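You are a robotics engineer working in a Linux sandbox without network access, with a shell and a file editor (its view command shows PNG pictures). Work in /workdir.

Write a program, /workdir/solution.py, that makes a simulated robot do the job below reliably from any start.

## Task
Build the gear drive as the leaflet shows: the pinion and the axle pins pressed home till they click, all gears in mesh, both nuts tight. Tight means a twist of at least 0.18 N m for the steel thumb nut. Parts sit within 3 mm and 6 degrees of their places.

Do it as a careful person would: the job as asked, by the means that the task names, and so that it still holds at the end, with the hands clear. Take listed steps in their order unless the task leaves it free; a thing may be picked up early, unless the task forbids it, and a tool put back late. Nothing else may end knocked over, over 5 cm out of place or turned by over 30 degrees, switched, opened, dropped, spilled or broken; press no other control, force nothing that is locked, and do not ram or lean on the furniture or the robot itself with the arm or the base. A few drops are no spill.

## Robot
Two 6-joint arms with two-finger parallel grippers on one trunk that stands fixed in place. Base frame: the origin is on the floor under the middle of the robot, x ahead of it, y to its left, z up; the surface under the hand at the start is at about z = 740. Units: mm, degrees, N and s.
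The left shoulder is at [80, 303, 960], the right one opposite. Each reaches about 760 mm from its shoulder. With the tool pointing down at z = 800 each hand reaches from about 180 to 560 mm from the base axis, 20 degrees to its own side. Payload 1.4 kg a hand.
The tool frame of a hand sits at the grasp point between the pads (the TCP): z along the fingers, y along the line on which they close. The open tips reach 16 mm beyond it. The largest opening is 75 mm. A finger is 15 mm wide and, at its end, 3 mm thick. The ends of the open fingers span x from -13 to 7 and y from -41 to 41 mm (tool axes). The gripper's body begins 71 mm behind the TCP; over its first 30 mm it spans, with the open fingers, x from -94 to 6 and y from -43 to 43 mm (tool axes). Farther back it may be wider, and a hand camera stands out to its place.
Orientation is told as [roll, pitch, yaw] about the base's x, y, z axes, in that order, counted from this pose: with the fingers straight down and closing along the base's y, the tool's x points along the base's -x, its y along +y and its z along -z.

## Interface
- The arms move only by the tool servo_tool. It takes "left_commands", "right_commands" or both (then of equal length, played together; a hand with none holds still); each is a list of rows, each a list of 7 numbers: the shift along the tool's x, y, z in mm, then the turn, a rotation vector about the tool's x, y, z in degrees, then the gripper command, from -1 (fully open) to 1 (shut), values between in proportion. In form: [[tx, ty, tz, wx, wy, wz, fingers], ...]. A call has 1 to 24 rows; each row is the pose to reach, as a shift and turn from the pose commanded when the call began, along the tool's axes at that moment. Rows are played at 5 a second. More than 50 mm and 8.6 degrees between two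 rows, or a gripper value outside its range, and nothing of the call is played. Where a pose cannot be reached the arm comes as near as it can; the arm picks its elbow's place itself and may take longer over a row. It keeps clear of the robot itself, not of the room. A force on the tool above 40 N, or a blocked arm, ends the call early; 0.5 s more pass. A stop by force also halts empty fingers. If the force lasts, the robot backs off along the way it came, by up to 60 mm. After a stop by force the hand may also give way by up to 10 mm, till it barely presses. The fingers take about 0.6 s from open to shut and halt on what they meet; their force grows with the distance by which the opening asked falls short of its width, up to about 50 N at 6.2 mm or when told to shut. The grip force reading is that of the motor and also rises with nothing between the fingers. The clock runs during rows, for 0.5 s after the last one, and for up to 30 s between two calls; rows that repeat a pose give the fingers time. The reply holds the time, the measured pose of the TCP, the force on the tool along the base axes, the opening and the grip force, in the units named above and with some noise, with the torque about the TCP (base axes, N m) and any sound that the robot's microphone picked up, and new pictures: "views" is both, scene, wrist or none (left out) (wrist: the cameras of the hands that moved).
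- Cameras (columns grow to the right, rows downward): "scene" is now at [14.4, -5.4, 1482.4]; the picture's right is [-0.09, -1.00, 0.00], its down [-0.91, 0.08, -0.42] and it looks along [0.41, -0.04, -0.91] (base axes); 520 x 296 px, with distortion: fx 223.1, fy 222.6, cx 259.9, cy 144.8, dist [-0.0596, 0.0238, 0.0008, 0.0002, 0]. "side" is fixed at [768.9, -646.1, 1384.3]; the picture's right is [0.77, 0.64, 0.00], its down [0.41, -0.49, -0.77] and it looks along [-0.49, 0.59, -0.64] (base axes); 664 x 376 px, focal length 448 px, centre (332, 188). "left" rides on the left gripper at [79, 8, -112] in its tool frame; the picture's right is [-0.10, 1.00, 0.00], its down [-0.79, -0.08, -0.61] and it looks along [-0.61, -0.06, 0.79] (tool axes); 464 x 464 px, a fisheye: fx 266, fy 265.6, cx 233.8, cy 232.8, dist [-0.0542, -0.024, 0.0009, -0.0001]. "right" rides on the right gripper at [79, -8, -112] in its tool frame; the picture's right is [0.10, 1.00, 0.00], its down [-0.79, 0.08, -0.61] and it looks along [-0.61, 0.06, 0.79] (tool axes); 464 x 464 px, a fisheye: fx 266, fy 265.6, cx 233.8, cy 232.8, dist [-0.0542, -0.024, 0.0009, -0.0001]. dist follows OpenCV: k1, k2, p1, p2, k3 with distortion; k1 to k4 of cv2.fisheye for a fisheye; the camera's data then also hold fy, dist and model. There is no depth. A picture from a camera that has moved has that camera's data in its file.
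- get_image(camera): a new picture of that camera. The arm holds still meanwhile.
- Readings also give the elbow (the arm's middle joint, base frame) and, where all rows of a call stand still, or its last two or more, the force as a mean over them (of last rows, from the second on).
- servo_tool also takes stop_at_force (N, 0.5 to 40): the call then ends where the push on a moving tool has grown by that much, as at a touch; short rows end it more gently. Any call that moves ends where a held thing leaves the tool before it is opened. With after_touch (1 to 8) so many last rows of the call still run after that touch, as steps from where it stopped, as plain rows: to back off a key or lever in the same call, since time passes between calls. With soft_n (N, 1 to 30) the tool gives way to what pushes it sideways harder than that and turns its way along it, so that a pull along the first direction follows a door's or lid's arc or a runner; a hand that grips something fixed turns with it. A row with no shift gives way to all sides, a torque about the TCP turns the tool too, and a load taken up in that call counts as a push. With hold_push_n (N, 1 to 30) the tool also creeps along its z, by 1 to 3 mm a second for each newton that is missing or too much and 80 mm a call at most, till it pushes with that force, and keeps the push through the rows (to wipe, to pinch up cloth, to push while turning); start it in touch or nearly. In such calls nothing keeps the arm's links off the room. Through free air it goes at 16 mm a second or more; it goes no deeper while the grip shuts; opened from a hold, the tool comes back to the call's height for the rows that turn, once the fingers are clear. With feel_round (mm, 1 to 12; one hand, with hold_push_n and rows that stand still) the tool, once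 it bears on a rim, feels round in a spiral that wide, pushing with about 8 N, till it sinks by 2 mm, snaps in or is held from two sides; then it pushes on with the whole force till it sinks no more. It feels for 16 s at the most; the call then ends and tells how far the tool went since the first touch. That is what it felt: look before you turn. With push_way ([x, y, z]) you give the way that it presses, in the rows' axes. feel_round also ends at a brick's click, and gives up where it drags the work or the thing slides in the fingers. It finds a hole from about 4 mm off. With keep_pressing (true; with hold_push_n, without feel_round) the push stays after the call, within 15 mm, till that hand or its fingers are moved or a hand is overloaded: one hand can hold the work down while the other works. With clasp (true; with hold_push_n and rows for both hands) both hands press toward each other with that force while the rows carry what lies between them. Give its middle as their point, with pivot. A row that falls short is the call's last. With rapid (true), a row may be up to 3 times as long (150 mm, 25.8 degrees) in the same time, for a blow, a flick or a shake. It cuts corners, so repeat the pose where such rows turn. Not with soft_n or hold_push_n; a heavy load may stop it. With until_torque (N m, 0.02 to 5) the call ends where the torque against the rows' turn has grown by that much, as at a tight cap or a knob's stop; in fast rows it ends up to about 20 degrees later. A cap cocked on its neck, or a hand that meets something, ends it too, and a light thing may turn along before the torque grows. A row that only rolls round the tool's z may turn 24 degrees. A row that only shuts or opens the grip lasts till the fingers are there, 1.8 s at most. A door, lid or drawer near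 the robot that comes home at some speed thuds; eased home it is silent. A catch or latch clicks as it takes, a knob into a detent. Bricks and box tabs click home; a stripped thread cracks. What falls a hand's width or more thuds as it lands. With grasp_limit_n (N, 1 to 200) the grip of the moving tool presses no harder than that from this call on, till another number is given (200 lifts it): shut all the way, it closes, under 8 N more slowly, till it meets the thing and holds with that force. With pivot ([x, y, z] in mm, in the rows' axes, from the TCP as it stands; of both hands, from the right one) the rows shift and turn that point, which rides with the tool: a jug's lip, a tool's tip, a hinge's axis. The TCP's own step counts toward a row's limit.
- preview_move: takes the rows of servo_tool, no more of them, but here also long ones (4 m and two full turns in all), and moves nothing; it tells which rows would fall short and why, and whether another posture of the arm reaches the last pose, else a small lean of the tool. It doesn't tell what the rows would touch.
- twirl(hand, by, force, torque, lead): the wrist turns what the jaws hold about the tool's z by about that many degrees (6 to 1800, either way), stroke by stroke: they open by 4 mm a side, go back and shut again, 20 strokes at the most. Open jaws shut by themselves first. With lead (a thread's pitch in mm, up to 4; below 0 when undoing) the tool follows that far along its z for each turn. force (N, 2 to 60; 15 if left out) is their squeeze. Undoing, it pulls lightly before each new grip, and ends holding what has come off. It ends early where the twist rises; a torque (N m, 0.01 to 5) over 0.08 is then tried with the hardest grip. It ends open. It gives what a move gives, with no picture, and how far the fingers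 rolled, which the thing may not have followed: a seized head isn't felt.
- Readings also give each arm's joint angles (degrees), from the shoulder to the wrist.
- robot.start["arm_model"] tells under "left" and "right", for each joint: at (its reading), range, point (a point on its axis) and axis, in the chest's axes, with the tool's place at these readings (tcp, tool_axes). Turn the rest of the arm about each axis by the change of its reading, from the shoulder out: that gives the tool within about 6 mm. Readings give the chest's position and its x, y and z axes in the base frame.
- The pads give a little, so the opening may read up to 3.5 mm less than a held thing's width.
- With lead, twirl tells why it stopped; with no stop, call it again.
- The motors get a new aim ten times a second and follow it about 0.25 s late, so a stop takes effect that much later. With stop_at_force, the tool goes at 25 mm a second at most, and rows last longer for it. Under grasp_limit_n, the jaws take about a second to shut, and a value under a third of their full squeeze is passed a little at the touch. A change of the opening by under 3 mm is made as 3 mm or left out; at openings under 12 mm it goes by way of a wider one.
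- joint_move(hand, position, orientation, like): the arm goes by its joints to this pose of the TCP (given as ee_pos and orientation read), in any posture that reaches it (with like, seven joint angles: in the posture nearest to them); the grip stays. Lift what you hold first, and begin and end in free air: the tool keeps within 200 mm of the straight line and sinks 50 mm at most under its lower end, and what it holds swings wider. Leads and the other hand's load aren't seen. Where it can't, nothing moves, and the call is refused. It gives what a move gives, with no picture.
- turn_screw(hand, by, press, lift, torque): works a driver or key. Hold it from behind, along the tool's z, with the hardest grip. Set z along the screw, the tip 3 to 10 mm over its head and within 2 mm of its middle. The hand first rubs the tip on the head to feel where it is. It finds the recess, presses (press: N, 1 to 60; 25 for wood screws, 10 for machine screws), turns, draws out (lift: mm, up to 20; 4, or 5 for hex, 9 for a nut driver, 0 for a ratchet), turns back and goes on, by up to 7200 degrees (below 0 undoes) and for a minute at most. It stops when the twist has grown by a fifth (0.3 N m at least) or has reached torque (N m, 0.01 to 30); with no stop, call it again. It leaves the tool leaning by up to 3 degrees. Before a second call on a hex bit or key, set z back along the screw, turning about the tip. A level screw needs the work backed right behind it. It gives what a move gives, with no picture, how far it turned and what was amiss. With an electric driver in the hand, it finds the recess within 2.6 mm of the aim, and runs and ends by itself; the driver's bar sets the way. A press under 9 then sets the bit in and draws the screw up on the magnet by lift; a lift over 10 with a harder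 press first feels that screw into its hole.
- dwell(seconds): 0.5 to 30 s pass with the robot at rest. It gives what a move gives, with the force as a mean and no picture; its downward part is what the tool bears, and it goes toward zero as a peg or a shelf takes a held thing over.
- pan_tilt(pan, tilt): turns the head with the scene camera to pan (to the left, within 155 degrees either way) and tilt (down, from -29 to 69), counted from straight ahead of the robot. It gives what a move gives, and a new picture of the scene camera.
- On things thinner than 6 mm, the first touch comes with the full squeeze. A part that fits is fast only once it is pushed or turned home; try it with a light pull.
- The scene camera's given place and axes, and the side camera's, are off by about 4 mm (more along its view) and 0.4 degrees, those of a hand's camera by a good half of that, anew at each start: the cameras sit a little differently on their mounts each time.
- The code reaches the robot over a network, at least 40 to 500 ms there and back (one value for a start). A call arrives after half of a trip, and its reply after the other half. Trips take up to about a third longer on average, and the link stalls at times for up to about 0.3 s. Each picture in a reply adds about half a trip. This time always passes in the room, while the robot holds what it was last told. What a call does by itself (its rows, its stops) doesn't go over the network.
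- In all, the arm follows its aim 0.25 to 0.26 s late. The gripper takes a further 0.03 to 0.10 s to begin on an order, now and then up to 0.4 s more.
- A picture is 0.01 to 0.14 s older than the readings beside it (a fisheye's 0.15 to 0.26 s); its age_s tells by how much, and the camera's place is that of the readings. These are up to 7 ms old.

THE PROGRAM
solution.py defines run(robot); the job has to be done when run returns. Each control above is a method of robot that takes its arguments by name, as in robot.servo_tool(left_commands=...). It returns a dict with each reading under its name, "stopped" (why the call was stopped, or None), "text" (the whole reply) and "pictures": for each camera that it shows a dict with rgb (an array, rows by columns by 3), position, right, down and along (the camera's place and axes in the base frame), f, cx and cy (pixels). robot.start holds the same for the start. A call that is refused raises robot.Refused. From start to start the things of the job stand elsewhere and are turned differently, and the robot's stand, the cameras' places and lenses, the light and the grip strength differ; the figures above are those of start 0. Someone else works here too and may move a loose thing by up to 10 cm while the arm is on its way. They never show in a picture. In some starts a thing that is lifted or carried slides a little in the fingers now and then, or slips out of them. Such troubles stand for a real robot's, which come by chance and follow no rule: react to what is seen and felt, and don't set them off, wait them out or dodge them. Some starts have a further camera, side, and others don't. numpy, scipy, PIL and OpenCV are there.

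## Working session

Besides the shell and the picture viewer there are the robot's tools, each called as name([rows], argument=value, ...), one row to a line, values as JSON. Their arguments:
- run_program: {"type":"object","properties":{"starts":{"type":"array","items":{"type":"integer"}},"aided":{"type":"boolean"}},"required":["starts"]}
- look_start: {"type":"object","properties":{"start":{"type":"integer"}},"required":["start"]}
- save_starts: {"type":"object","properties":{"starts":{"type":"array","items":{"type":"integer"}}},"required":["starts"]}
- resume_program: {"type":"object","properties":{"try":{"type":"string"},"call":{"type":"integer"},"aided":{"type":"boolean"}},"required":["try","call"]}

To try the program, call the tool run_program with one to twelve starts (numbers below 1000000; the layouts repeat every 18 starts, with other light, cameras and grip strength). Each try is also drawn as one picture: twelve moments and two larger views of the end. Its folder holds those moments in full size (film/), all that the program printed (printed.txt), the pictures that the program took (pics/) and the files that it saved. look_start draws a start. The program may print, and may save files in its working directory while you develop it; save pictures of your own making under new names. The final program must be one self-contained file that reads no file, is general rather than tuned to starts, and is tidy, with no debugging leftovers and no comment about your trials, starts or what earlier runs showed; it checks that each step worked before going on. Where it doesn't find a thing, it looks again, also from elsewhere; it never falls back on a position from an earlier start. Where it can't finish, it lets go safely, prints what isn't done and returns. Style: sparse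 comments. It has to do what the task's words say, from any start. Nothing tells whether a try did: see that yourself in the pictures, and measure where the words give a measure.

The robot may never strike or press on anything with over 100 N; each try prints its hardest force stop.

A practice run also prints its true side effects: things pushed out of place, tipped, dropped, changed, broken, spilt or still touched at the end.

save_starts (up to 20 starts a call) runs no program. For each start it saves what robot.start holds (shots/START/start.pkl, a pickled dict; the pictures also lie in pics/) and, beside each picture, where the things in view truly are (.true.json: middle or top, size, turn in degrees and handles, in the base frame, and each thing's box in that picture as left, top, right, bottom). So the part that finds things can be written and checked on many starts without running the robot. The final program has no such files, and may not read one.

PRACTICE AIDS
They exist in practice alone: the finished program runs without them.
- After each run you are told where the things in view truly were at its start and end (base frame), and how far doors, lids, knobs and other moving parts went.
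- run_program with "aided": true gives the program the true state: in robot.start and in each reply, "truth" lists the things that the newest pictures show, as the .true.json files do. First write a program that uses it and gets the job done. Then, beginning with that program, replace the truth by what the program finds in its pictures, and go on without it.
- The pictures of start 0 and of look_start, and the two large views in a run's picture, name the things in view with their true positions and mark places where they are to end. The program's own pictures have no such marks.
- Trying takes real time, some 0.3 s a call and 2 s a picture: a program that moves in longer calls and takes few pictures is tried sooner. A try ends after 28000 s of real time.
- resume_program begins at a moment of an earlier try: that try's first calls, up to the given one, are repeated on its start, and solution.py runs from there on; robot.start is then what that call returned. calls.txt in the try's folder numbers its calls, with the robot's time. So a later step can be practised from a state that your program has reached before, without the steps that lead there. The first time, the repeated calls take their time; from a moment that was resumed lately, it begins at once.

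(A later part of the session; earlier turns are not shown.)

```bash
cd /workdir && cat src/d_shapes* src/e_chain*
```

```text
# ---------------------------------------------------------------- the things

DECK = 11.6
SOCKET_TOP = 25.5
SOCKETS = (-0.28, -36.88, -73.48)
RING = 50.25
RING_TOP = 19.7
SHAFT = -14.0
STUDS = (-114.05, 114.25)
STUD_TOP = 93.6
THREAD_TOP = 85.0
THREAD_PITCH = 1.25
MAT = grid(np.arange(-400, 401, 20), np.arange(-180, 191, 20), [0])
MAT = MAT[(abs(MAT[:, 0]) > 150) | (abs(MAT[:, 1]) > 65)]

# Log of red and of blue over green, less that of the mat.
TINTS = {LIGHT: (-0.125, 0.17), GREY: (-0.125, 0.17), DARK: (-0.11, 0.15, -0.4), RED: (0.42, 0.12),
         YELLOW: (0, -0.5), ORANGE: (0.32, -0.36), BLUE: (-0.31, 0.39), WOOD: (0.11, -0.17)}


@dataclass
class Grip:
    """Where a part is held: the fingertips stay above floor and first open by spare beyond its width.

    The pads' middle lies along the part's x axis by ahead, and past the part, as the camera looks, by beyond.
    """
    width: float
    floor: float
    spare: float = 10
    yaws: tuple = tuple(range(0, 360, 15))
    cost: float = 0
    ahead: float = 0
    beyond: float = 0

    def hand(self, yaw, tilt):
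        angle = np.radians(tilt)
        height = self.floor + 7 * (abs(np.cos(angle)) + abs(np.sin(angle)))
        middle = np.multiply.outer(height, UP) + (self.ahead, 0, 0) + self.beyond * radial(yaw)
        return hand_pose(middle, yaw, tilt) @ frame(-PAD)


@dataclass
class Pinch(Grip):
    """A hold on a part that lies anyhow, with the pads' middle at this place of the part's frame."""
    middle: np.ndarray = None

    def hand(self, yaw, tilt):
        return hand_pose(self.middle, yaw, tilt) @ frame((self.beyond, 0, 0) - PAD)


class Shape:
    """What all things have: rest is the height at which they wait, feet the points that meet their mates.

    certain is the share of its edges that a thing shows only if it stands upright. With the hand tilted by more
    than steepest, it is not seen well enough for its mate.
    """
    keyed, teeth, rest, certain, steepest = False, 0, 0, 0.66, 90
    feet = [(0, 0, 0)]

    @property
    def colours(self):
        return [GREY if self.step == DARK else self.step]


class Plate(Shape):
    name = 'base plate'
    cylinders = ([(x, 0, 8.8, DECK, SOCKET_TOP) for x in SOCKETS] + [(x, 0, 4, DECK, STUD_TOP) for x in STUDS])
    fittings = ([(RING + x, y, 3, DECK, RING_TOP) for x, y, _ in 28 * radial(np.arange(52, 309, 12))]
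                + [(x, y, 8, 0, DECK) for x in range(-78, 79, 12) for y in (-51, 51)]
                + [(x, y, 9, 0, DECK) for x in (-139, 139) for y in range(-24, 25, 12)])

    def edges(self, eye, coarse):
        rows = [arc((114.3, -28, DECK), 4.6, RED)]
        for s in (-1, 1):
            rows += [line((-118, 44.87 * s, DECK), (118, 44.87 * s, DECK), (0, s, 0), PALE, 3),
                     line((130 * s, -33, DECK), (130 * s, 33, DECK), (s, 0, 0), PALE, 3)]
        for k, corner in enumerate([(118, 33), (-118, 33), (-118, -33), (118, -33)]):
            rows.append(arc((*corner, DECK), 12, PALE, 90 * k, 90 * k + 90, 2.5))
        rims = [arc((x, 0, SOCKET_TOP - 0.1), 8.8, GREY, gap=1.5) for x in SOCKETS]
        rims += [arc((RING, 0, RING_TOP), radius, GREY, 52, 308, 2) for radius in (30.73, 25.3)]
        rims[-1][:, 6:9] *= -1
        rims = np.vstack(rims)
        if coarse:
            rows.append(rims[~facing(rims, eye)])
        else:
            rows += [top_rim(rims, eye)] + [arc((x, 0, SOCKET_TOP - 0.1), 4.25, DARK, gap=1.5) for x in SOCKETS]
        edges = np.vstack(rows)
        return edges[~blocked(edges[:, :3], eye, self.cylinders)]


class Round(Shape):
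    """A part that stands on its axis, as levels of (radius, foot, top, teeth).

    Its badge is a ring (inner radius, outer radius, heights) that shows its colour from above.
    """
    turns = np.arange(-90, 90, 0.5)

    def __init__(self, name, step, bore, levels, badge, *grips):
        self.name, self.step, self.bore, self.levels, self.badge = name, step, bore, levels, badge
        self.grips = [*grips, *(replace(grip, beyond=3.5, cost=grip.cost + 20) for grip in grips)]
        self.height = levels[-1][2]
        self.teeth = levels[0][3]
        self.cylinders = [(0, 0, radius, foot, top) for radius, foot, top, _ in levels]
        self.solid = [(0, 0, radius - 3.7 * (teeth > 0), foot, top) for radius, foot, top, teeth in levels]

    def edges(self, eye, coarse):
        rows, crease = [], ANY if norm(eye) < 180 and self is not PINION else LIGHT
        for radius, foot, top, teeth in self.levels:
            if teeth == 10 and (coarse or norm(eye) > 220 if foot else coarse and norm(eye) < 180):
                continue
            if teeth and not coarse:
                rows.append(cog(teeth, radius, foot, top, eye, LIGHT if foot else self.step))
            else:
                rows.append(drum((0, 0), radius - 1.8 * (teeth > 0), foot, top, eye, self.step, crease))
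        if self.bore:
            rows.append(arc((0, 0, self.height), self.bore, DARK, gap=0.8))
        edges = np.vstack(rows)
        edges = edges[~blocked(edges[:, :3], eye, self.solid)]
        if self is SLEEVE and not coarse:
            edges[(edges[:, 2] == self.height) & (edges[:, 5] == 0), 9:] = ANY
        before_itself = blocked(edges[:, :3], 2 * edges[:, :3] - eye, self.solid)
        edges[before_itself & (edges[:, 9:] == self.step).all(1), 9:] = ANY
        return edges[edges[:, 9:].any(1)] if coarse else edges

    def marks(self):
        """Points that tell its turn, each with the colour by which it stands out."""
        rows = [np.zeros((0, 6))]
        for radius, foot, top, teeth in self.levels:
            for k in range(2 * teeth):
                colour = LIGHT if foot else np.add(LIGHT, self.step) / 2
                sign = (-1) ** (k + (teeth > 10))
                rows.append(np.r_[(radius - 1.6) * radial(k * 180 / teeth) + top * UP, sign * np.array(colour)])
        return np.vstack(rows)


class Nut(Round):
    """Its wall mirrors the room, so only its top shows."""
    certain = 0.8

    def edges(self, eye, coarse):
        return np.vstack([arc((0, 0, self.height), self.levels[-1][0], GREY if coarse else ANY),
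                          arc((0, 0, self.height), self.bore, ANY, gap=0.8)])

    def upturned_edges(self, eye, coarse):
        (hub, _, waist, _), (radius, _, top, _) = self.levels
        rows = [arc((0, 0, top - waist), radius, GREY if coarse else ANY), arc((0, 0, top), self.bore, ANY, gap=0.8)]
        edges = np.vstack(rows if coarse else rows + [arc((0, 0, top), hub, ANY, gap=0.8)])
        return edges[~blocked(edges[:, :3], eye, [(0, 0, hub, top - waist, top)])]


class Pin(Round):
    """A polished pin with a chamfered top, with or without the wooden holder in which it stands."""

    def edges(self, eye, coarse):
        radius, foot, top, _ = self.levels[-1]
        rows = [arc((0, 0, top), 2.85, GREY if coarse else ANY, gap=0.5)]
        if foot:
            holder = drum((0, 0), self.levels[0][0], 0, foot, eye, WOOD)
            rows += [holder[facing(holder, eye) <= (holder[:, 2] == foot)], arc((0, 0, foot), 4.3, -np.array(WOOD))]
        elif not coarse:
            rows.append(flanks((0, 0), radius, 2, top - 2, eye, ANY)[::2])
        edges = np.vstack(rows)
        return edges[(edges[:, 2] == top) | ~blocked(edges[:, :3], eye, self.solid)]


class Motor(Shape):
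    """Its x axis points to the terminal block."""
    name, step, keyed, height, badge = 'motor', RED, True, 36, (19, 25, 20.3)
    turns, colours = np.arange(0, 360, 3), [RED, LIGHT]
    grips = [Grip(67.2, 4, 7.8, (0, 180)), Grip(5.7, 25, cost=60, ahead=SHAFT)]
    cylinders = [(0, 0, 24.5, 0, 20.3), (SHAFT, 0, 2.85, 20, 36), (0, 27.5, 6, 19.6, 20.5), (0, -27.5, 6, 19.6, 20.5)]
    cylinders += [(x, y, radius, 4, top) for x, radius, top in ((26, 7, 19.8), (34, 6.5, 19.2), (43, 4.5, 13))
                  for y in (-6, 6)]

    def edges(self, eye, coarse):
        rim = drum((0, 0), 24.57, 3, 20.3, eye, RED)
        side = abs(np.degrees(np.arctan2(rim[:, 1], rim[:, 0])))
        rows = [rim[(side > 36) & (abs(side - 90) > 22) & (rim[:, 2] > 3)], arc((0, 0, 20.7), 19.57, -np.array(RED)),
                line((40, -11.9, 19.26), (40, 11.9, 19.26), (1, 0, 0), LIGHT, 1.2)]
        for s in (-1, 1):
            rows += [line((24, 13.52 * s, 19.9), (30, 13.52 * s, 19.9), (0, s, 0), LIGHT, 1.2),
                     line((31, 11.9 * s, 19.26), (40, 11.9 * s, 19.26), (0, s, 0), LIGHT, 1.2),
                     outline(s * np.array([(8, 24), (4.3, 33.6), (-4.3, 33.6), (-8, 24)]), 20.6, ANY, 1.5)]
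        if not coarse:
            rows += [arc((SHAFT, 0, 36), 2.85, LIGHT), arc((SHAFT, 0, 22.4), 5.27, TEAL)]
        edges = np.vstack(rows)
        return edges[~blocked(edges[:, :3], eye, self.cylinders[:2])]

    def marks(self):
        block = [(x, y, 19.5, *np.add(LIGHT, GREY)) for x in (28, 33, 38) for y in (-8, 0, 8)]
        return np.array(block + [(SHAFT + x, y, 22.4, *TEAL) for x, y, _ in 4 * radial(np.arange(0, 360, 45))])


class Bar(Shape):
    """Its x axis points to the red dot."""
    name, step, keyed, height = 'bridge bar', GREY, True, 6
    turns = np.array([0, 180])
    feet = [(x, 0, 0) for x in STUDS]
    cylinders = [(x, 0, 11.3, 0, 6) for x in np.linspace(-117, 117, 24)]

    def __init__(self, rest):
        self.rest, self.grips = rest, [Grip(22.4, max(-8, 2.2 - rest), 12, (0, 180))]

    def edges(self, eye, coarse):
        corners = [(128.3, -11.25), (128.3, 11.25), (-128.3, 11.25), (-128.3, -11.25), (128.3, -11.25)]
        rows = [outline(corners, 6, GREY if coarse else ANY, 2.5), arc((92.2, 0, 6), 4.7, RED)]
        return np.vstack(rows + [arc((x, 0, 6), 4.27, ANY) for x in STUDS + SOCKETS])

    def marks(self):
        return np.array([(92.2 + x, y, 6, *RED) for x, y, _ in 2.5 * radial(np.arange(0, 360, 45))])


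class Rests(Shape):
    """The two blocks on which the bar waits, in the bar's frame."""
    name, height = 'rests', 0
    cylinders = [(x, y, 5.5, -12.2, 0) for x in (-70, 70) for y in range(-16, 17, 8)]


MOTOR = Motor()
BAR, LYING_BAR = Bar(12.2), Bar(0)
RESTS = Rests()
PINION = Round('pinion', LIGHT, 0, [(11.5, 0, 10.8, 10), (6.9, 10.8, 19, 0)], (0, 9, 14), Grip(13.8, 11.8, 7))
PINION.steepest = 16
PIN = Pin('axle pin', GREY, 0, [(4, 0, 69, 0)], (0, 3, 69), Grip(8, 46))
STOOD_PIN = Pin('axle pin', WOOD, 0, [(11.17, 0, 13, 0), (4, 13, 69, 0)], (5, 11, 13), Grip(8, 46))
HOLDER = Round('pin holder', WOOD, 4.3, [(11.17, 0, 13, 0)], (5, 11, 13))
SPACERS = [Round(f'{colour} spacer', step, 4.27, [(6.95, 0, height, 0)], (0, 7, height - 3),
                 Grip(13.9, max(2.4, height - 18)), Grip(13.9, height - 7, 7, cost=15))
           for colour, step, height in (('yellow', YELLOW, 12), ('orange', ORANGE, 20), ('blue', BLUE, 28))]
GEARS = [Round(f'{colour} gear', step, 4, [(27.4, 0, 5.8, 26), (11.2, 5.8, 15, 10), (6.9, 15, height, 0)],
               (8, 26, 6), Grip(13.8, floor, 7))
         for colour, step, height, floor in (('yellow', YELLOW, 32, 17.5), ('orange', ORANGE, 24, 15.8))]
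GEARS.append(Round('blue gear', BLUE, 3.95, [(27.25, 0, 6, 26), (15.72, 15.3, 16, 0)], (8, 26, 6), Grip(31.4, 7.2)))
SLEEVE = Round('sleeve', DARK, 4.55, [(7.7, 0, 59, 0)], (0, 7.7, 3, 30, 57), Grip(15.4, 35), Grip(15.4, 14, cost=15))
NUT = Nut('thumb nut', GREY, 4.1, [(8, 0, 4.6, 0), (13.66, 4.6, 11.5, 0)], (5, 13.5, 12), Grip(27, 3))
STAND = Round('wooden ring', WOOD, 0, [(17, 0, 13, 0)], (9, 15, 10))
PARTS = [MOTOR, BAR, *GEARS, *SPACERS, NUT, PINION, STOOD_PIN, SLEEVE, PIN, LYING_BAR]
KIT = {shape.name: 1 for shape in PARTS} | {NUT.name: 2, PIN.name: 3, SLEEVE.name: 2}


# ---------------------------------------------------------------- kinematics

# Spread of what the motors do not know: the plate's pose, each joint's offset and
# its sag under load, the hand's seat, and each joint's play.
ERRORS = np.array([9, 9, 9, 0.8, 0.8, 1] + [0.8, 0.8, 0.8, 2.5, 2.5, 2.5] + [0.01, 0.05, 0.15, 0.3, 0.3, 0.01]
                  + [1.2, 1.2, 2, 0.3, 0.3, 0.01] + [0.07] * 6)
SAG = slice(12, 18)
PLAY = slice(24, 30)
LINK_WEIGHTS = np.array([0, 12, 9, 4.5, 4, 5]) / 1000


class Chain:
    """The six joints of an arm, and what has been learnt of their errors."""

    def __init__(self, model, chest):
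        self.turning = [i for i, (low, high) in enumerate(model['range']) if high > low]
        self.zero, self.limits, points, axes = (np.array(model[key], float)[self.turning]
                                                for key in ('at', 'range', 'point', 'axis'))
        self.points, self.axes = points + chest, unit(axes)
        hand_turn = Rotation.from_matrix(np.array(model['tool_axes']).T).as_rotvec(degrees=True)
        self.hand = frame(np.array(model['tcp']) + chest, hand_turn)
        self.screws = np.zeros((6, 4, 4))
        self.screws[:, :3, :3] = np.cross(self.axes[:, None], np.eye(3)).swapaxes(1, 2)
        self.screws[:, :3, 3] = np.cross(self.points, self.axes)
        self.squares = self.screws @ self.screws
        self.stand = self.base = np.eye(4)
        self.errors = np.zeros(len(ERRORS))
        self.errors[SAG] = 0, 0.06, 0, 0.5, 0.4, 0
        self.cov = np.diag(ERRORS ** 2)
        self.last_seen = self.zero

    def links(self, joints):
        """The hand's pose as the motors read it, with each joint's point and axis."""
        angles = np.radians(joints - self.zero)[..., None, None]
        poses = np.eye(4) + np.sin(angles) * self.screws + (1 - np.cos(angles)) * self.squares
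        for i in range(1, 6):
            poses[..., i, :, :] = poses[..., i - 1, :, :] @ poses[..., i, :, :]
        turns = poses[..., :3, :3]
        return (poses[..., 5, :, :] @ self.hand,
                (turns @ self.points[..., None])[..., 0] + poses[..., :3, 3],
                (turns @ self.axes[..., None])[..., 0])

    def read(self, joints):
        return self.links(joints)[0]

    def loads(self, joints):
        """The torque of the arm's own weight about each joint, in N m."""
        hand, points, axes = self.links(joints)
        middles = (points + np.concatenate([points[..., 1:, :], hand[..., None, :3, 3]], -2)) / 2
        beyond = np.triu(np.ones((6, 6))) * LINK_WEIGHTS
        moments = beyond @ middles - beyond.sum(1)[:, None] * points
        return (np.cross(UP, moments) * axes).sum(-1)

    def pose(self, joints, errors=None):
        """The hand's true pose over the plate."""
        errors = self.errors if errors is None else errors
        true = joints + errors[..., 6:12] + errors[..., SAG] * self.loads(joints) + errors[..., PLAY]
        return twist(errors[..., :6]) @ self.stand @ self.read(true) @ twist(errors[..., 18:24])

    def jacobian(self, joints, true=True):
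        """Shift (mm) and turn (degrees) of the hand for a degree of each joint."""
        hand, points, axes = self.links(joints)
        shifts = np.radians(np.cross(axes, hand[..., None, :3, 3] - points))
        turn = self.stand[:3, :3] if true else np.eye(3)
        return np.concatenate([shifts @ turn.T, axes @ turn.T], -1).swapaxes(-1, -2)

    def solve(self, goal, joints, true=True):
        """Joints that bring the hand to goal, and whether they do."""
        batch, goal = goal.shape[:-2], goal.reshape(-1, 4, 4)
        joints = np.broadcast_to(joints, batch + (6,)).reshape(-1, 6).astype(float)
        weights = np.array([1, 1, 1, 4, 4, 4.0])
        low, high = self.limits.T
        misses, going = np.full(len(goal), np.inf), np.arange(len(goal))
        for turn in range(25):
            if not len(going):
                break
            pose = self.pose(joints[going]) if true else self.read(joints[going])
            miss = untwist(goal[going] @ inverse(pose))
            miss[:, :3] = goal[going, :3, 3] - pose[:, :3, 3]
            miss *= weights
            gaining = (norm(miss) > 0.02) & ((norm(miss) < 0.9 * misses[going]) | (turn < 5))
            misses[going] = norm(miss)
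            going, miss = going[gaining], miss[gaining]
            slopes = self.jacobian(joints[going], true) * weights[:, None]
            across = slopes.swapaxes(-1, -2)
            step = np.linalg.solve(across @ slopes + 0.01 * np.eye(6), across @ miss[..., None])[..., 0]
            step *= np.minimum(1, 20 / (abs(step).max(-1, keepdims=True) + 1e-9))
            joints[going] = np.clip(joints[going] + step, np.maximum(low, [-180, -180, 15, -180, -180, -180]), high)
        return joints.reshape(batch + (6,)), misses.reshape(batch) < 0.2

    def reach(self, goal):
        """Like solve from any posture, and with room left in every joint."""
        local = inverse(self.stand) @ goal
        way = local[..., :2, 3] - self.points[0, :2]
        azimuth = np.degrees(np.arctan2(way[..., 1], way[..., 0]))
        roll = wrapped(azimuth - hand_yaw(local))
        mirror = self.axes[0, 2]
        seed = np.stack(np.broadcast_arrays(mirror * azimuth, 30, 95, 30, 90, mirror * np.clip(roll, -110, 110)), -1)
        joints, solved = self.solve(goal, seed)
        return joints, solved & self.roomy(joints)

    def roomy(self, joints):
        low, high = self.limits.T
        return ((joints > low + 6) & (joints < high - 6)).all(-1) & (abs(joints[..., 2] - 93) < 60)

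    def loosen(self, joints):
        """Forgets the play of the joints that have moved since the last look; the plate may have shifted, too."""
        kept = np.ones(len(ERRORS))
        kept[PLAY] = 0.95 * np.exp(-abs(joints - self.last_seen) / 15)
        self.errors = self.errors * kept
        self.cov = self.cov * np.outer(kept, kept) + np.diag((1 - kept ** 2) * ERRORS ** 2)
        self.cov[[0, 1, 5], [0, 1, 5]] += np.array([0.15, 0.15, 0.04]) ** 2
        self.last_seen = joints

    def doubt(self, joints, mount):
        """How the errors move the camera, and the covariance of its pose."""
        nudges = np.vstack([np.zeros(len(ERRORS)), 1e-3 * np.eye(len(ERRORS))])
        cameras = self.pose(joints, self.errors + nudges) @ mount
        slopes = untwist(inverse(cameras[0]) @ cameras[1:]).T / 1e-3
        return slopes, slopes @ self.cov @ slopes.T + np.diag([0.1] * 3 + [0.03] * 3) ** 2

    def learn(self, joints, mount, shift, cov):
        """Takes in where a picture shows the camera to be."""
        slopes, before = self.doubt(joints, mount)
        gain = self.cov @ slopes.T @ np.linalg.inv(before)
        self.errors = self.errors + gain @ shift
        self.cov = self.cov - gain @ (before - cov) @ gain.T
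```

```bash
cd /workdir && cat src/f_arm* src/g_room*
```

```text
# ---------------------------------------------------------------- moving an arm

RUN_UP = np.array([0.7, 1.0, 1.0, 1.3, 1.3, 1.3])
STIFFNESS = np.radians([80, 80, 80, 15, 10, 10])
FRICTION_PER_LOAD = np.array([0, 0.1, 0, 0, 0, 0])
WIND_UP = np.array([0.09, 0.06, 0.02, 0.10, 0.16, 0.17])


class Arm:
    """Moves a hand by its joints, allowing for their friction."""

    def __init__(self, robot, side):
        self.robot, self.side = robot, side
        self.chain = Chain(robot.start['arm_model'][side], np.array(robot.start['chest position']))
        self.heard = ''
        self.take(robot.start)
        self.grip = -1.0
        self.lags = np.array([[-0.55, -0.55, -0.55, -0.7, -0.85, -0.7], [0.55, 0.4, 0.5, 0.9, 0.85, 0.7]])
        self.mount = inverse(self.chain.read(self.joints)) @ View(robot.start['pictures'][side]).pose
        self.mount_cov = np.diag([2, 2, 2.5, 0.2, 0.2, 0.2]) ** 2
        self.held = None
        self.mishaps = []

    @property
    def pose(self):
        return self.chain.pose(self.joints)

    def take(self, reply, aim=None):
        """Reads a reply. The links trail the motors by a part of what the motors trail their aim."""
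        def value(name):
            return np.array(reply[f'{self.side}_{name}'], float)

        turn = Rotation.from_euler('xyz', value('orientation'), degrees=True).as_rotvec(degrees=True)
        reading = frame(value('ee_pos'), turn) @ FINGERS_DOWN
        self.motors = self.chain.solve(reading, value('joint angles')[self.chain.turning], true=False)[0]
        self.aim = self.motors if aim is None else np.array(aim, float)
        self.joints = self.motors - WIND_UP * (self.aim - self.motors)
        self.joints[0] -= 0.14 * np.tanh((self.aim - self.motors)[0] / 0.2)
        self.opening = float(value('opening'))
        force = value('mean force' if f'{self.side}_mean force' in reply else 'ft_force')
        self.force = self.chain.stand[:3, :3] @ force
        self.torque = self.chain.stand[:3, :3] @ value('torque')
        self.reply = reply
        self.heard += str(reply.get('heard', ''))

    def jump(self, joints):
        """A move by the joints, after which the commanded pose is known again."""
        pose = self.chain.read(joints)
        like = np.zeros(7)
        like[self.chain.turning] = joints
        angles = Rotation.from_matrix((pose @ FINGERS_DOWN)[:3, :3]).as_euler('xyz', degrees=True)
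        with suppress(self.robot.Refused):
            self.take(self.robot.joint_move(hand=self.side, position=pose[:3, 3].tolist(),
                                            orientation=angles.tolist(), like=like.tolist()), joints)

    def play(self, commands, opening=None, hold=2, look=False, **options):
        """Commands these joints, a row each; long steps are divided."""
        if opening is not None:
            self.grip = float(np.clip(1 - opening / 37.5, -1, 1))
        low, high = self.chain.limits.T
        path = [self.aim]
        for goal in np.clip(np.reshape(commands, (-1, 6)), low + 0.5, high - 0.5):
            poses = self.chain.read(np.linspace(path[-1], goal, 9))
            steps = 8 * untwist(inverse(poses[:-1]) @ poses[1:])
            count = int(np.r_[norm(steps[:, :3]) / 42, norm(steps[:, 3:]) / 7.5, abs(goal - path[-1]) / 9].max()) + 1
            path += list(np.linspace(path[-1], goal, count + 1)[1:])
        path = path[1:] + [path[-1]] * hold
        end = self.chain.pose(path[-1])
        for part in np.array_split(path, -(-len(path) // 24)):
            path = path[len(part):]
            rows = untwist(inverse(self.chain.read(self.aim)) @ self.chain.read(part))
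            if look and not path:
                options['views'] = 'wrist'
            commands = {f'{self.side}_commands': np.c_[rows, np.full(len(rows), self.grip)].tolist()}
            try:
                self.take(self.robot.servo_tool(**commands, **options), part[-1])
            except self.robot.Refused as refusal:
                raise Trouble(f'a move of the {self.side} arm was refused: {refusal}') from refusal
            remarks = [key for key in self.reply if 'out of reach' in key]
            if self.reply['stopped'] or remarks:
                why = self.reply['stopped'] or remarks[0]
                self.mishaps.append(end)
                self.take(self.reply)
                self.jump(self.motors)
                raise Trouble(f'the {self.side} arm was stopped: {why}')

    def lag(self, joints, ways):
        """How far the aims must lead the joints to keep them moving these ways."""
        return (np.where(ways > 0, self.lags[1], self.lags[0])
                + ways * FRICTION_PER_LOAD * abs(self.chain.loads(joints)))

    def follow(self, path, learn=False, **options):
        """Leads each joint along the path by its lag; a joint that is to rest is led by less."""
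        path = np.reshape(path, (-1, 6))
        steps = np.diff(np.vstack([self.joints, path]), axis=0)
        idle = abs(path - self.joints).max(0) < 0.2
        ways, commands = np.where(self.aim > self.joints, 1, -1), []
        for joints, step in zip(path, steps):
            ways = np.where(idle | (abs(step) < 0.01), ways, np.sign(step))
            lag = self.lag(joints, ways)
            commands.append(np.where(idle, self.joints + 0.55 * lag, joints + lag))
        self.play(commands, **options)
        if learn:
            for i in np.flatnonzero(~idle):
                self.lags[int(ways[i] > 0), i] += 0.5 * np.clip(path[-1, i] - self.joints[i], -0.5, 0.5)

    def rest(self, **options):
        self.follow([self.joints], **options)

    def straight(self, goal, pace):
        """Joints along a straight line to a pose, slower toward its end."""
        start = self.pose
        shift = goal[:3, 3] - start[:3, 3]
        turn = untwist(goal @ inverse(start))[3:]
        length = max(norm(shift), 4 * norm(turn), 1)
        left = [0.0]
        while left[-1] < length:
            left.append(left[-1] + min(pace, 1.2 + 0.3 * left[-1]))
        shares = 1 - np.array(left[-2::-1]) / left[-1]
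        poses = frame(turn=np.outer(shares, turn)) @ start
        poses[:, :3, 3] = start[:3, 3] + np.outer(shares, shift)
        path, solved = self.chain.solve(poses, self.joints)
        if not solved.all():
            raise Trouble(f'the {self.side} arm cannot follow a straight line there')
        return path

    def glide(self, goal, pace=8, **options):
        self.follow(self.straight(goal, pace), **options)

    def sinking(self, joints):
        """How the joints turn while the hand sinks by a millimetre."""
        return np.linalg.solve(self.chain.jacobian(joints), [0, 0, -1, 0, 0, 0])

    def run_up(self, joints):
        """A short, slow path to these joints that loads them the way a descent will."""
        sink = self.sinking(joints)
        ways = np.where(abs(sink) > 0.015, np.sign(sink), np.where(self.aim > self.joints, 1, -1))
        back = ways * np.maximum(RUN_UP, 8 * abs(sink))
        return joints - np.outer([1, *np.linspace(1, 0, 8)], back)

    def joints_for(self, goal):
        joints, solved = self.chain.solve(goal, self.joints)
        if not solved:
            raise Trouble(f'the {self.side} arm does not reach there')
        return joints

    def miss(self, goal):
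        """How far the held part's foot, or else the pads, are from where they should be."""
        points = moved(self.held.pose, self.held.shape.feet) if self.held else [PAD]
        misses = moved(goal, points) - moved(self.pose, points)
        return misses[norm(misses[:, :2]).argmax()]

    def settle(self, goal, tolerance, **options):
        """Runs up to a pose till the hand is within tolerance of it sideways."""
        for attempt in range(4):
            self.follow(self.run_up(self.joints_for(goal)), learn=True, hold=1, **options)
            if norm(self.miss(goal)[:2]) < tolerance * (1 + attempt / 3):
                break

    def press(self, goal, force):
        """Aims each joint beyond the pose by as much as a push straight down takes of it."""
        joints = self.joints_for(goal)
        jacobian = self.chain.jacobian(joints)
        push = -force * UP
        torques = (push @ np.degrees(jacobian[:3]) + np.cross(goal[:3, :3] @ PAD, push) @ jacobian[3:]) / 1000
        lead = self.lag(joints, np.sign(torques)) * np.minimum(1, abs(torques) / 0.3)
        self.play(np.linspace(self.aim, joints + lead + torques / STIFFNESS * (1 + WIND_UP), 5)[1:], hold=3)

    def misgiving(self, poses):
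        """How like each pose is to those in which something has gone wrong."""
        likeness = np.zeros(len(poses))
        for pose in self.mishaps:
            turn = norm(untwist(inverse(pose) @ poses)[:, 3:])
            likeness += np.exp(-(norm(poses[:, :2, 3] - pose[:2, 3]) / 70) ** 2 - (turn / 20) ** 2)
        return likeness

    def view(self):
        """The hand camera's picture of the last call, or a new one."""
        if self.side not in self.reply.get('pictures', {}):
            self.rest(look=True, hold=1)
        view = View(self.reply['pictures'][self.side])
        self.chain.loosen(self.joints)
        view.pose, view.mount, view.opening = self.pose @ self.mount, self.mount, self.opening
        view.on_robot = inverse(self.chain.base) @ view.pose
        if self.held:
            view.held = [(self.held.pose, self.held.shape.cylinders)]
        view.balance(MAT)
        return view

    def fit_mount(self, view):
        """Finds the camera's place on the hand from the open fingers."""
        view.mount = None
        edges = finger_edges(self.opening)
        starts = np.pad(grid(*3 * [(0, -2, 2)]), ((0, 0), (0, 3))) * np.sqrt(np.diag(self.mount_cov))
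        found = max((fit(view, lambda eye, coarse: edges, lambda values: inverse(self.mount @ twist(values)),
                         self.mount_cov, start, reach=8) for start in starts), key=lambda found: found.share)
        if found.share > 0.5:
            self.mount, self.mount_cov = self.mount @ twist(found.values), found.cov
        view.pose, view.mount = self.pose @ self.mount, self.mount
        return found.share > 0.5


# ---------------------------------------------------------------- keeping clear

def box_points(low, high, gap):
    axes = [np.linspace(a, b, int(np.ceil((b - a) / gap)) + 1) for a, b in zip(low, high)]
    points = grid(*axes)
    return points[((points == low) | (points == high)).any(1)]


@cache
def hand_points(opening):
    """Points on the fingers, the gripper's body, the camera and the wrist."""
    points = [box_points((-94, -43, -101), (6, 43, -66), 15), box_points((70, -20, -136), (101, 20, -105), 11),
              box_points((-80, -36, -240), (-8, 36, -120), 36), box_points((0, -10, -126), (70, 10, -116), 20)]
    for depth in np.r_[0:60:5, 59, 62, 66, 76]:
        back, inner, outer = finger_back(depth), opening / 2, opening / 2 + finger_thickness(depth)
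        ring = grid(np.linspace(back, 7, int((7 - back) / (5 + depth / 10)) + 2), np.linspace(inner, outer, 2 + depth // 25))
        ring = ring[np.isin(ring[:, 0], (back, 7)) | np.isin(ring[:, 1], (inner, outer))]
        ring = np.c_[ring, np.full(len(ring), 16 - depth)]
        points += [ring, ring * (1, -1, 1)]
    return np.vstack(points)


def box_gap(points, low, high):
    outside = np.maximum(low - points, points - high)
    return norm(np.maximum(outside, 0)) + np.minimum(outside.max(-1), 0)


def cylinder_gap(points, cylinders):
    x, y, radius, foot, top = np.asarray(cylinders, float).T
    side = np.hypot(points[..., :1] - x, points[..., 1:2] - y) - radius
    end = np.maximum(foot - points[..., 2:], points[..., 2:] - top)
    return (np.hypot(np.maximum(side, 0), np.maximum(end, 0)) + np.minimum(np.maximum(side, end), 0)).min(-1)


def room_gap(points, robot):
    """Room between points and the plate with its cleats, the leaflet, the robot's plinth and its arms' feet."""
    x, y, z = np.moveaxis(points, -1, 0)
    leaflet = np.maximum(0.86 * (245 - y) + 0.51 * z, abs(x) - 215)
    ring = np.maximum(abs(np.hypot(x - RING, y) - 28) - 2.8, z - RING_TOP)
    in_robot = moved(inverse(robot), points)
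    plate = [box_gap(points, (-a, -b, -5), (a, b, DECK)) for a, b in ((131, 46), (83, 57), (145, 32))]
    return np.minimum.reduce([*plate, ring, leaflet - 10, box_gap(in_robot, *PLINTH),
                              cylinder_gap(in_robot, [(60, side, 70, 857, 1020) for side in (-300, 300)])])


def extent(shape):
    x, y, radius, _, top = np.asarray(shape.cylinders, float).T
    return np.hypot(np.hypot(x, y) + radius, top).max()


def surface(cylinders):
    return np.vstack([(x, y, z) + radius * radial(np.arange(0, 360, 30))
                      for x, y, radius, foot, top in cylinders for z in (foot, top)])
```

```bash
cd /workdir && cat src/h_find* src/i_bench*
```

```text
# ---------------------------------------------------------------- finding things

def find_plate(view, table):
    """The plate's pose in the robot's frame, from a picture of the head's camera."""
    pace = 4.0
    xs, ys = np.arange(60, 800, pace), np.arange(-500, 500, pace)
    points = moved(inverse(view.pose), grid(xs, ys, [table + DECK])).reshape(len(xs), len(ys), 3)
    top = sample(view.blurred(0.7), view.pixels(points))
    top /= np.median(top, (0, 1)) / MAT_COLOUR
    best = (0, None)
    for yaw in range(0, 360, 4):
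        cells = grid(np.arange(-42, 43) * pace, np.arange(-42, 43) * pace, [0])
        x, y, _ = moved(spin(-yaw), cells).T
        model = np.where(((abs(x) < 130) & (abs(y) < 45))[:, None], (225, 195, 135), MAT_COLOUR)
        grey = (abs(np.hypot(x - RING, y) - 28) < 3.5) & (x < RING + 20)
        model[grey | (np.hypot(x[:, None] - SOCKETS, y[:, None]).min(1) < 9)] = 120
        mask = ((abs(x) < 160) & (abs(y) < 80)).reshape(85, 85)
        model = (model.reshape(85, 85, 3) - model[mask.ravel()].mean(0)) * mask[..., None]
        match = cv2.matchTemplate(top, model.astype(np.float32), cv2.TM_CCORR)
        inside = mask.astype(np.float32)
        sums = np.dstack([cv2.matchTemplate(top[..., k], inside, cv2.TM_CCORR) for k in range(3)])
        spread = cv2.matchTemplate((top ** 2).sum(2), inside, cv2.TM_CCORR) - (sums ** 2).sum(2) / mask.sum()
        _, score, _, (j, i) = cv2.minMaxLoc(match / np.sqrt(np.maximum(spread, 1e5) * (model ** 2).sum()))
        if score > best[0]:
            best = (score, frame((xs[i + 42], ys[j + 42], table), yaw * UP))
    score, rough = best
    if score < 0.55:
        return None
    found = fit(view, Plate().edges, lambda values: inverse(view.pose) @ rough @ twist(values),
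                np.diag([8, 8, 15, 0.05, 0.05, 3]) ** 2, reach=4)
    return rough @ twist(found.values) if found.share > 0.4 else None


CELL = 2.0
CELLS = np.arange(-470, 471, CELL), np.arange(-240, 241, CELL)


def from_above(views, tint, height):
    """A map of how well the pictures show this tint at this height, and of where they show anything."""
    total = weight = np.float32(1e-12)
    for view in views:
        points = np.float32(moved(inverse(view.pose), grid(*CELLS, [height])))
        pixels = np.clip(view.pixels(points), 0, view.size - 1)
        nearness = sample(view.clear, pixels) * (100 / norm(points)) ** 4
        total, weight = total + nearness * sample(view.likeness(tint), pixels), weight + nearness
    seen = weight > 1e-4
    return [np.float32(image).reshape(len(CELLS[0]), -1) for image in (seen * total / weight, seen)]


def contrast(like, seen, inside, outside):
    """The mean likeness under one mask less that under another, at every place."""
    means = []
    for mask in (inside, outside):
        sums = [cv2.filter2D(image, -1, np.float32(mask / mask.sum())) for image in (like, seen)]
        means.append(sums[0] / np.maximum(sums[1], 0.75))
    return means[0] - means[1]


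def candidates(shape, views):
    """Poses on the mat at which the colours suggest this shape, each with its score."""
    reach = 70 if isinstance(shape, Bar) else int(shape.badge[1] / CELL) + 5
    cells = CELL * grid(*2 * [np.arange(-reach, reach + 1)], [0]).reshape(2 * reach + 1, -1, 3)
    if isinstance(shape, Bar):
        maps, yaws = from_above(views, TINTS[shape.step], shape.rest + shape.height), np.arange(0, 180, 4)
        beyond = [(abs(moved(spin(-yaw), cells)) - (128, 11, 99)).max(-1) for yaw in yaws]
        scores = np.array([contrast(*maps, out < 0, (out > 2) & (out < 10)) for out in beyond])
    else:
        inner, outer, *heights = shape.badge
        yaws, radii = [0], norm(cells)
        masks = (radii >= inner) & (radii <= outer), abs(radii - outer - 6) <= 2.5
        scores = np.mean([[contrast(*from_above(views, TINTS[shape.step], z), *masks)] for z in heights], 0)
    best = scores.max(0)
    peaks = np.argwhere((best == cv2.dilate(best, np.ones((9, 9)))) & (best > 0.15))
    found = [(best[i, j], frame((CELLS[0][i], CELLS[1][j], shape.rest), yaws[scores[:, i, j].argmax()] * UP))
             for i, j in peaks]
    return sorted(found, key=lambda pair: -pair[0])


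def best_turn(view, shape, pose):
    """The turn about its axis at which the part's marks stand out most; pose is in the camera's frame."""
    marks, turns = shape.marks(), shape.turns
    points = moved(pose @ spin(turns), marks[:, :3])
    seen = sample(view.clear, view.pixels(points))
    if shape.teeth:
        local = moved(spin(turns), marks[:, :3]).reshape(-1, 3)
        seen *= ~blocked(local, inverse(pose)[:3, 3], shape.solid).reshape(seen.shape)
    colours = np.log(sample(view.blurred(0.7), view.pixels(points)) + 8)
    score = 0
    for level in np.unique(marks[:, 2]) if shape.teeth else [marks[:, 2]]:
        weight = (seen * (marks[:, 2] == level))[..., None]
        mean = (weight * colours).sum((0, 1)) / (weight.sum() + 1e-6)
        score = score + (weight * (colours - mean) * marks[:, 3:]).sum((1, 2))
    return turns[np.argmax(score)]


def measure(view, shape, model, pose, spread, pivot=np.eye(4), fresh=False, scan=()):
    """Fits a part that is expected at pose in the camera's frame, give or take spread about its pivot.

    The fit is also started from each shift in scan.
    """
    def place(values):
        return pose @ pivot @ twist(values) @ inverse(pivot)

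    def refine(start, reach):
        turn = spin(best_turn(view, shape, place(start)) if shape.teeth or fresh and shape.keyed else 0)
        found = fit(view, model, lambda values: place(values) @ turn, cov, start, reach)
        return place(found.values) @ turn, found

    cov = np.diag(spread) ** 2
    if shape.teeth:
        tries = [refine(fit(view, lambda eye, coarse: model(eye, True), place, cov).values, 2.5)]
    else:
        tries = [refine(np.zeros(6), None)]
    if len(scan):
        tries += [refine(np.r_[shift, 0, 0, 0], 2) for shift in scan]
    elif tries[0][1].share < 0.62 and not fresh:
        wide = 0.7 * np.diag(spread)[np.array(spread) * (1, 1, 1, 0, 0, 0) > 0.9]
        tries += [refine(start, 2.5) for start in np.vstack([np.zeros(6), wide, -wide])]
    return max(tries, key=lambda pair: pair[1].score / (30 + norm(pair[1].values[:3])) if len(scan) else pair[1].hits.sum())


def silhouettes(view, pose, points):
    """A polygon for each cylinder of a surface, in sixteenths of a pixel."""
    pixels = np.int32(16 * view.pixels(moved(inverse(view.pose) @ pose, points)))
    return [cv2.convexHull(rims) for rims in pixels.reshape(-1, 24, 2)]


def painted(size, polygons, corner=(0, 0)):
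    canvas = np.zeros(size, np.uint8)
    for polygon in polygons:
        cv2.fillConvexPoly(canvas, polygon - 16 * np.int32(corner), 1, shift=4)
    return canvas > 0


def evidence(view, shape, known):
    """How much each pixel speaks for and against the part; known things, as poses and cylinders, say little."""
    like = np.max([view.likeness(TINTS[step]) for step in shape.colours], 0)
    weight = view.clear.copy()
    for pose, cylinders in known:
        for polygon in silhouettes(view, pose, surface(np.add(cylinders, (0, 0, 1.5, -1, 1.5)))):
            if np.ptp(polygon, 0).max() < 16 * 250 and (mask := painted(like.shape, [polygon])).any():
                weight[mask] *= like[mask] * (np.quantile(like[mask], 0.75) < 0.35)
    return like * weight, np.maximum((1 - like) * weight, 0.15 * (1 - weight))


def blobs(views, clues):
    """Places in space at which several pictures show the part's colour, the likeliest first."""
    axes = np.arange(-460, 461, 4), np.arange(-232, 233, 4), np.arange(5, 90, 7)
    total, count = 0, 1.5
    for view, (pro, con) in zip(views, clues):
        points = np.float32(moved(inverse(view.pose), grid(*axes)))
        pixels = np.clip(view.pixels(points), 0, view.size - 1)
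        near = sample(view.clear, pixels) * (norm(points) < 380)
        total, count = total + near * sample(cv2.GaussianBlur(pro - 0.5 * con, (0, 0), 2), pixels), count + near
    aloft = (abs(grid(*axes)) > (150, 70, 30)) @ (1, 1, 2) > 2
    scores = np.reshape(total / count - aloft, [len(axis) for axis in axes]) - axes[2] / 1000
    best = np.float32(scores.max(2))
    peaks = np.argwhere((best == cv2.dilate(best, np.ones((13, 13)))) & (best > 0.08))
    peaks = sorted(peaks, key=lambda peak: -best[tuple(peak)])
    return [np.array([axes[0][i], axes[1][j], axes[2][scores[i, j].argmax()]]) for i, j in peaks]


def fit_blob(shape, views, clues, place):
    """The pose near a place in which the part's outline best covers its colour, and how well it does.

    A pose in which the part would tip further, or would float, counts for less.
    """
    def pose_of(values):
        x, y, rise, azimuth, tip, roll = values
        turns = spin(azimuth) @ frame(turn=np.outer(tip + np.array([0, -10, 10]), (0, 1, 0))) @ spin(roll * shape.keyed)
        heights = -moved(turns, points - centre)[..., 2].min(1)
        rise = max(rise, 0)
        floating = min(rise, abs(rise - DECK), 3) if abs(x) < 135 and abs(y) < 50 else min(rise, 8)
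        doubt = 0.8 * (heights[0] - heights.min()) / size + 0.008 * floating
        return frame((x, y, rise + heights[0])) @ turns[0] @ frame(-centre), doubt

    def misfit(values):
        (pose, doubt), both, either = pose_of(values), 0, 1
        for view, corner, pro, con in crops:
            mask = painted(pro.shape, silhouettes(view, pose, points), corner)
            both, either = both + pro[mask].sum(), either + pro.sum() + con[mask].sum()
        return doubt - both / either

    x, y, radius, foot, top = np.transpose(shape.cylinders)
    centre = np.average(np.c_[x, y, (foot + top) / 2], 0, radius ** 2 * (top - foot))
    points, crops = surface(shape.cylinders), []
    size = norm(points - centre).max()
    for view, (pro, con) in sorted(zip(views, clues), key=lambda pair: norm(pair[0].pose[:3, 3] - place)):
        middle = moved(inverse(view.pose), place)
        if len(crops) < 4 and norm(middle) < 380 and view.shows(middle[None])[0]:
            pixel, half = view.pixels(middle), (1.5 * size + 6) * view.focal[0] / norm(middle)
            (left, top), (right, bottom) = np.int32(np.maximum([pixel - half, pixel + half], 0))
            crops.append((view, (left, top), pro[top:bottom, left:right], con[top:bottom, left:right]))
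    if len(crops) < 2:
        return 0, None
    bounds = [(c - 0.7 * size - 4, c + 0.7 * size + 4) for c in place[:2]]
    bounds += [(max(-6, place[2] - 2 * size), place[2] + 4), (-200, 200)]
    found = min((differential_evolution(misfit, bounds + [tips, (-200, 200)], seed=0, popsize=8, maxiter=50, polish=False)
                 for tips in [(-10, 100), (80, 190)][:len(shape.cylinders)]), key=lambda found: found.fun)
    return -found.fun, pose_of(found.x)[0]


# ---------------------------------------------------------------- the workplace

HOME = np.array([-35, -8, 104, 76, 90, 0.0])
SURE, LIKELY = 0.45, 0.52
ON_MAT = (3, 3, 0.7, 0.2, 0.2, 3)


@dataclass(eq=False)
class Thing:
    """A thing is fixed if it is not to be fetched, lost if it is not at its pose, astray if it has fallen over."""
    shape: Shape
    pose: np.ndarray
    fixed: bool = False
    lost: bool = False
    astray: bool = False

    def gap(self, points):
        return cylinder_gap(moved(inverse(self.pose), points.reshape(-1, 3)), self.shape.cylinders).reshape(points.shape[:-1])


class Bench:
    """Both arms and what is known of the things before them."""

    def __init__(self, robot):
        self.robot = robot
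        self.arms = [Arm(robot, 'left'), Arm(robot, 'right')]
        self.plate = Thing(Plate(), np.eye(4), True)
        self.things = []
        self.wanted = dict(KIT)
        self.random = np.random.default_rng(0)

    def gap(self, arm, poses, opening, without=(), load=None):
        """The least room round the hand in each of these poses, the mat aside."""
        points = hand_points(round(opening))
        if load:
            points = np.vstack([points, moved(load.pose, surface(load.shape.cylinders))])
        points = moved(np.reshape(poses, (-1, 4, 4)), points)
        gaps = room_gap(points, arm.chain.base)
        for thing in [self.plate] + self.things:
            if thing not in without:
                near = (norm(points - thing.pose[:3, 3]) < extent(thing.shape) + 25)
                gaps[near] = np.minimum(gaps[near], thing.gap(points[near]))
        return gaps.min(1, initial=25)

    def lowest(self, arm, poses, opening=None):
        points = hand_points(round(arm.opening if opening is None else opening))
        if arm.held:
            points = np.vstack([points, moved(arm.held.pose, surface(arm.held.shape.cylinders))])
        return moved(poses, points)[..., 2].min(-1)

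    def above(self, arm, pose, height):
        """A pose this much higher; beside the plinth it is also farther from that."""
        beside = moved(inverse(arm.chain.base), pose[:3, 3])[0] < PLINTH[1, 0] + 40
        aside = np.multiply.outer(beside * np.minimum(0.75 * height, 27), arm.chain.stand[:3, 0])
        return frame(aside) @ raised(pose, height)

    def way_up(self, arm, joints, floor):
        """Joints that lift the hand and its load above floor, straight up as far as that goes."""
        path, pose = [joints], arm.chain.pose(joints)
        heights = np.arange(20, floor - self.lowest(arm, pose) + 20, 20)
        if len(heights):
            for higher, solved in zip(*arm.chain.solve(self.above(arm, pose, heights), joints)):
                if not (solved and higher[2] > 28):
                    break
                path.append(higher)
        while self.lowest(arm, arm.chain.pose(path[-1])) < floor - 1 and len(path) < 30:
            path.append(np.minimum(path[-1] + (0, -3, 0, 3, 0, 0), arm.chain.limits[:, 1] - 3))
        return path

    def travel(self, arm, goal, settle=False, **options):
        """Moves to these joints over everything that stands in the way."""
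        ending = arm.run_up(goal) if settle else [goal]
        opening = max(arm.opening, options.get('opening') or 0)
        for floor in (80, 115, 160, 210):
            up, down = self.way_up(arm, arm.joints, floor), self.way_up(arm, ending[0], floor)
            count = int(abs(down[-1] - up[-1]).max() / 1.5) + 2
            across = arm.chain.pose(np.linspace(up[-1], down[-1], count))
            if min(self.gap(arm, across, opening, load=arm.held).min(), self.lowest(arm, across).min()) > 16:
                break
        else:
            raise Trouble(f'there is no free way for the {arm.side} arm')
        shares = (1 - np.cos(np.linspace(0, np.pi, count // 4 + 2)[1:, None])) / 2
        arm.follow(up[1:] + list(up[-1] + shares * (down[-1] - up[-1])) + down[-2::-1] + list(ending[1:]),
                   learn=settle, **options)

    def park(self, arm):
        if abs(arm.joints - HOME).max() > 5:
            self.travel(arm, HOME, hold=0)
            arm.jump(HOME)

    def use(self, arm):
        for other in self.arms:
            if other is not arm:
                self.park(other)

    def unhidden(self, thing, edges, eye):
        """The edges of a thing that no other thing hides."""
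        for other in [self.plate] + self.things:
            if other is not thing and not other.lost:
                to_other = inverse(other.pose) @ thing.pose
                wider = np.array(other.shape.cylinders, float) + (0, 0, 1, 0, 0.5)
                edges = edges[~blocked(moved(to_other, edges[:, :3]), moved(to_other, eye), wider)]
        return edges

    def sight_plate(self, arm, view):
        """Corrects the arm's model by where the picture shows the plate."""
        cov = arm.chain.doubt(arm.joints, arm.mount)[1]
        vague = np.trace(cov[:3, :3]) > 30
        for attempt in range(8 if vague else 1):
            start = self.random.multivariate_normal(np.zeros(6), cov) if attempt else None
            found = fit(view, lambda eye, coarse: self.unhidden(self.plate, Plate().edges(eye, coarse), eye),
                        lambda values: inverse(view.pose @ twist(values)), cov, start)
            if found.share > 0.65 and found.hits.sum() > (120 if vague else 40):
                arm.chain.learn(arm.joints, arm.mount, found.values, found.cov)
                view.pose = arm.pose @ arm.mount
                return True
        return False

    def showing(self, view, thing):
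        """The share of a thing's edges that a picture can show."""
        pose = inverse(view.pose) @ thing.pose
        edges = thing.shape.edges(inverse(pose)[:3, 3], True)
        free = self.unhidden(thing, edges, inverse(pose)[:3, 3])
        return view.shows(moved(pose, free[:, :3])).sum() / len(edges)

    def sight(self, view, thing, spread, fresh=False):
        """Where the picture shows a standing thing, and how well it fits there."""
        pose, found = measure(view, thing.shape,
                              lambda eye, coarse: self.unhidden(thing, thing.shape.edges(eye, coarse), eye),
                              inverse(view.pose) @ thing.pose, spread, fresh=fresh)
        return view.pose @ pose, found

    def confirm(self, views, thing, fresh=False):
        """Checks a loose thing in its best picture and corrects its pose. Gives the share of edges found."""
        ranks = [(self.showing(view, thing), norm(view.pose[:3, 3] - thing.pose[:3, 3]), view) for view in views]
        showing, distance, view = max(ranks, key=lambda rank: rank[0] ** 2 / rank[1])
        if showing < 0.55 or distance > 480:
            return None
        pose, found = max((self.sight(view, thing, ON_MAT, anew) for anew in {fresh, fresh or thing.shape.keyed}),
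                          key=lambda pair: pair[1].hits.sum())
        if thing.shape is NUT and distance < 260:
            seen, upturned = measure(view, NUT, NUT.upturned_edges, inverse(view.pose) @ thing.pose, ON_MAT)
            if upturned.share > max(found.share, 0.65):
                thing.pose, thing.astray = frame((*(view.pose @ seen)[:2, 3], NUT.height), (0, 180, 0)), True
                return upturned.share
        if found.share > SURE:
            thing.pose = frame((*pose[:2, 3], thing.pose[2, 3]), heading(pose) * UP)
        return found.share

    def update(self, views, near=np.inf, strict=True):
        """Checks the loose things in these pictures, and searches them for what is missing."""
        def least(shape):
            return shape.certain if strict else LIKELY

        for thing in self.things:
            distance = min(norm(view.pose[:3, 3] - thing.pose[:3, 3]) for view in views)
            if distance < near and not (thing.fixed or thing.astray):
                share = self.confirm(views, thing)
                thing.lost = thing.lost if share is None else share < (least(thing.shape) if thing.lost else SURE)
        for shape in PARTS:
            count = self.wanted[shape.name]
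            missing = count - len(self.loose(shape))
            if missing <= 0:
                continue
            finds = []
            for score, pose in [pair for pair in candidates(shape, views) if self.vacant(pair[1][:3, 3])][:missing + 3]:
                thing = Thing(shape, pose)
                share = self.confirm(views, thing, fresh=True) or 0
                if share > least(shape) and score * share > 0.22:
                    finds.append((score * share, thing))
            for _, thing in sorted(finds, key=lambda pair: -pair[0]):
                if len(self.loose(shape)) < count and self.vacant(thing.pose[:3, 3]):
                    self.register(thing)

    def register(self, thing):
        """Takes in a find, in place of the nearest lost thing of its kind."""
        if lost := self.lost(thing.shape):
            self.things.remove(min(lost, key=lambda other: norm(other.pose[:3, 3] - thing.pose[:3, 3])))
        self.things.append(thing)

    def lost(self, shape):
        return [thing for thing in self.things if thing.shape.name == shape.name and thing.lost]

    def loose(self, shape):
        return [thing for thing in self.things if thing.shape.name == shape.name and not (thing.fixed or thing.lost)]

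    def vacant(self, place):
        column = np.array([(*place[:2], z) for z in (3, 14)])
        return ((abs(place[0]) > 133 or abs(place[1]) > 48)
                and all(thing.lost or thing.gap(column).min() > 3 for thing in self.things))

    def viewpoints(self, arm, spots, tilts, height):
        """Joints from which the hand's camera sees one of these spots."""
        options = grid(range(len(spots)), np.arange(0, 360, 20), tilts)
        poses = hand_pose((0, 0, height), options[:, 1], options[:, 2])
        eyes, ways = moved(poses, arm.mount[None, :3, 3])[:, 0], poses[:, :3, :3] @ (-0.26, 0, 0.97)
        seen = eyes - ways * eyes[:, 2:] / ways[:, 2:]
        shifts = np.c_[np.array(spots, float)[options[:, 0].astype(int), :2] - seen[:, :2], np.zeros(len(seen))]
        poses = frame(shifts) @ poses
        joints, good = arm.chain.reach(poses)
        good &= ~behind_plinth(*(moved(inverse(arm.chain.base), points + shifts) for points in (seen, eyes)))
        good &= arm.misgiving(poses) < 0.7
        good[good] = (self.gap(arm, poses[good], 75) > 20) & (self.lowest(arm, poses[good], 75) > height - 45)
        return joints[good], options[good]

    def find_stand(self):
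        for arm in self.arms:
            arm.jump(HOME)
        for pan, tilt in ((0, 60), (15, 55), (-15, 55), (0, 45), (0, 68)):
            plate = find_plate(View(self.robot.pan_tilt(pan=pan, tilt=tilt)['pictures']['scene']), 745)
            if plate is not None:
                for arm in self.arms:
                    arm.chain.stand = arm.chain.base = inverse(plate)
                return
        raise Trouble('the base plate is not to be seen')

    def calibrate(self, arm):
        """Looks at the plate from the postures in which the arm's model is least sure."""
        self.use(arm)
        seen = mounted = 0
        for attempt in range(14):
            if seen < 2:
                joints, options = self.viewpoints(arm, [(0, 0)], (10, 25), 170)
                order = np.argsort(abs(wrapped(options[:, 1] - 90)) + abs(joints[:, 5]) / 2 + options[:, 2])
                goal = joints[order[attempt % len(order)]]
            else:
                joints, _ = self.viewpoints(arm, [(-50, 0), (50, 0)], (-15, 0, 20, 40), 135)
                goal = max(joints, key=lambda q: np.linalg.slogdet(arm.chain.doubt(q, arm.mount)[1])[1])
            self.travel(arm, goal, hold=4, look=True, opening=75)
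            view = arm.view()
            mounted += mounted < 3 and arm.fit_mount(view)
            seen += mounted and self.sight_plate(arm, view)
            if seen == 8:
                return
        if seen < 4:
            raise Trouble(f'the {arm.side} camera does not find the plate')
```

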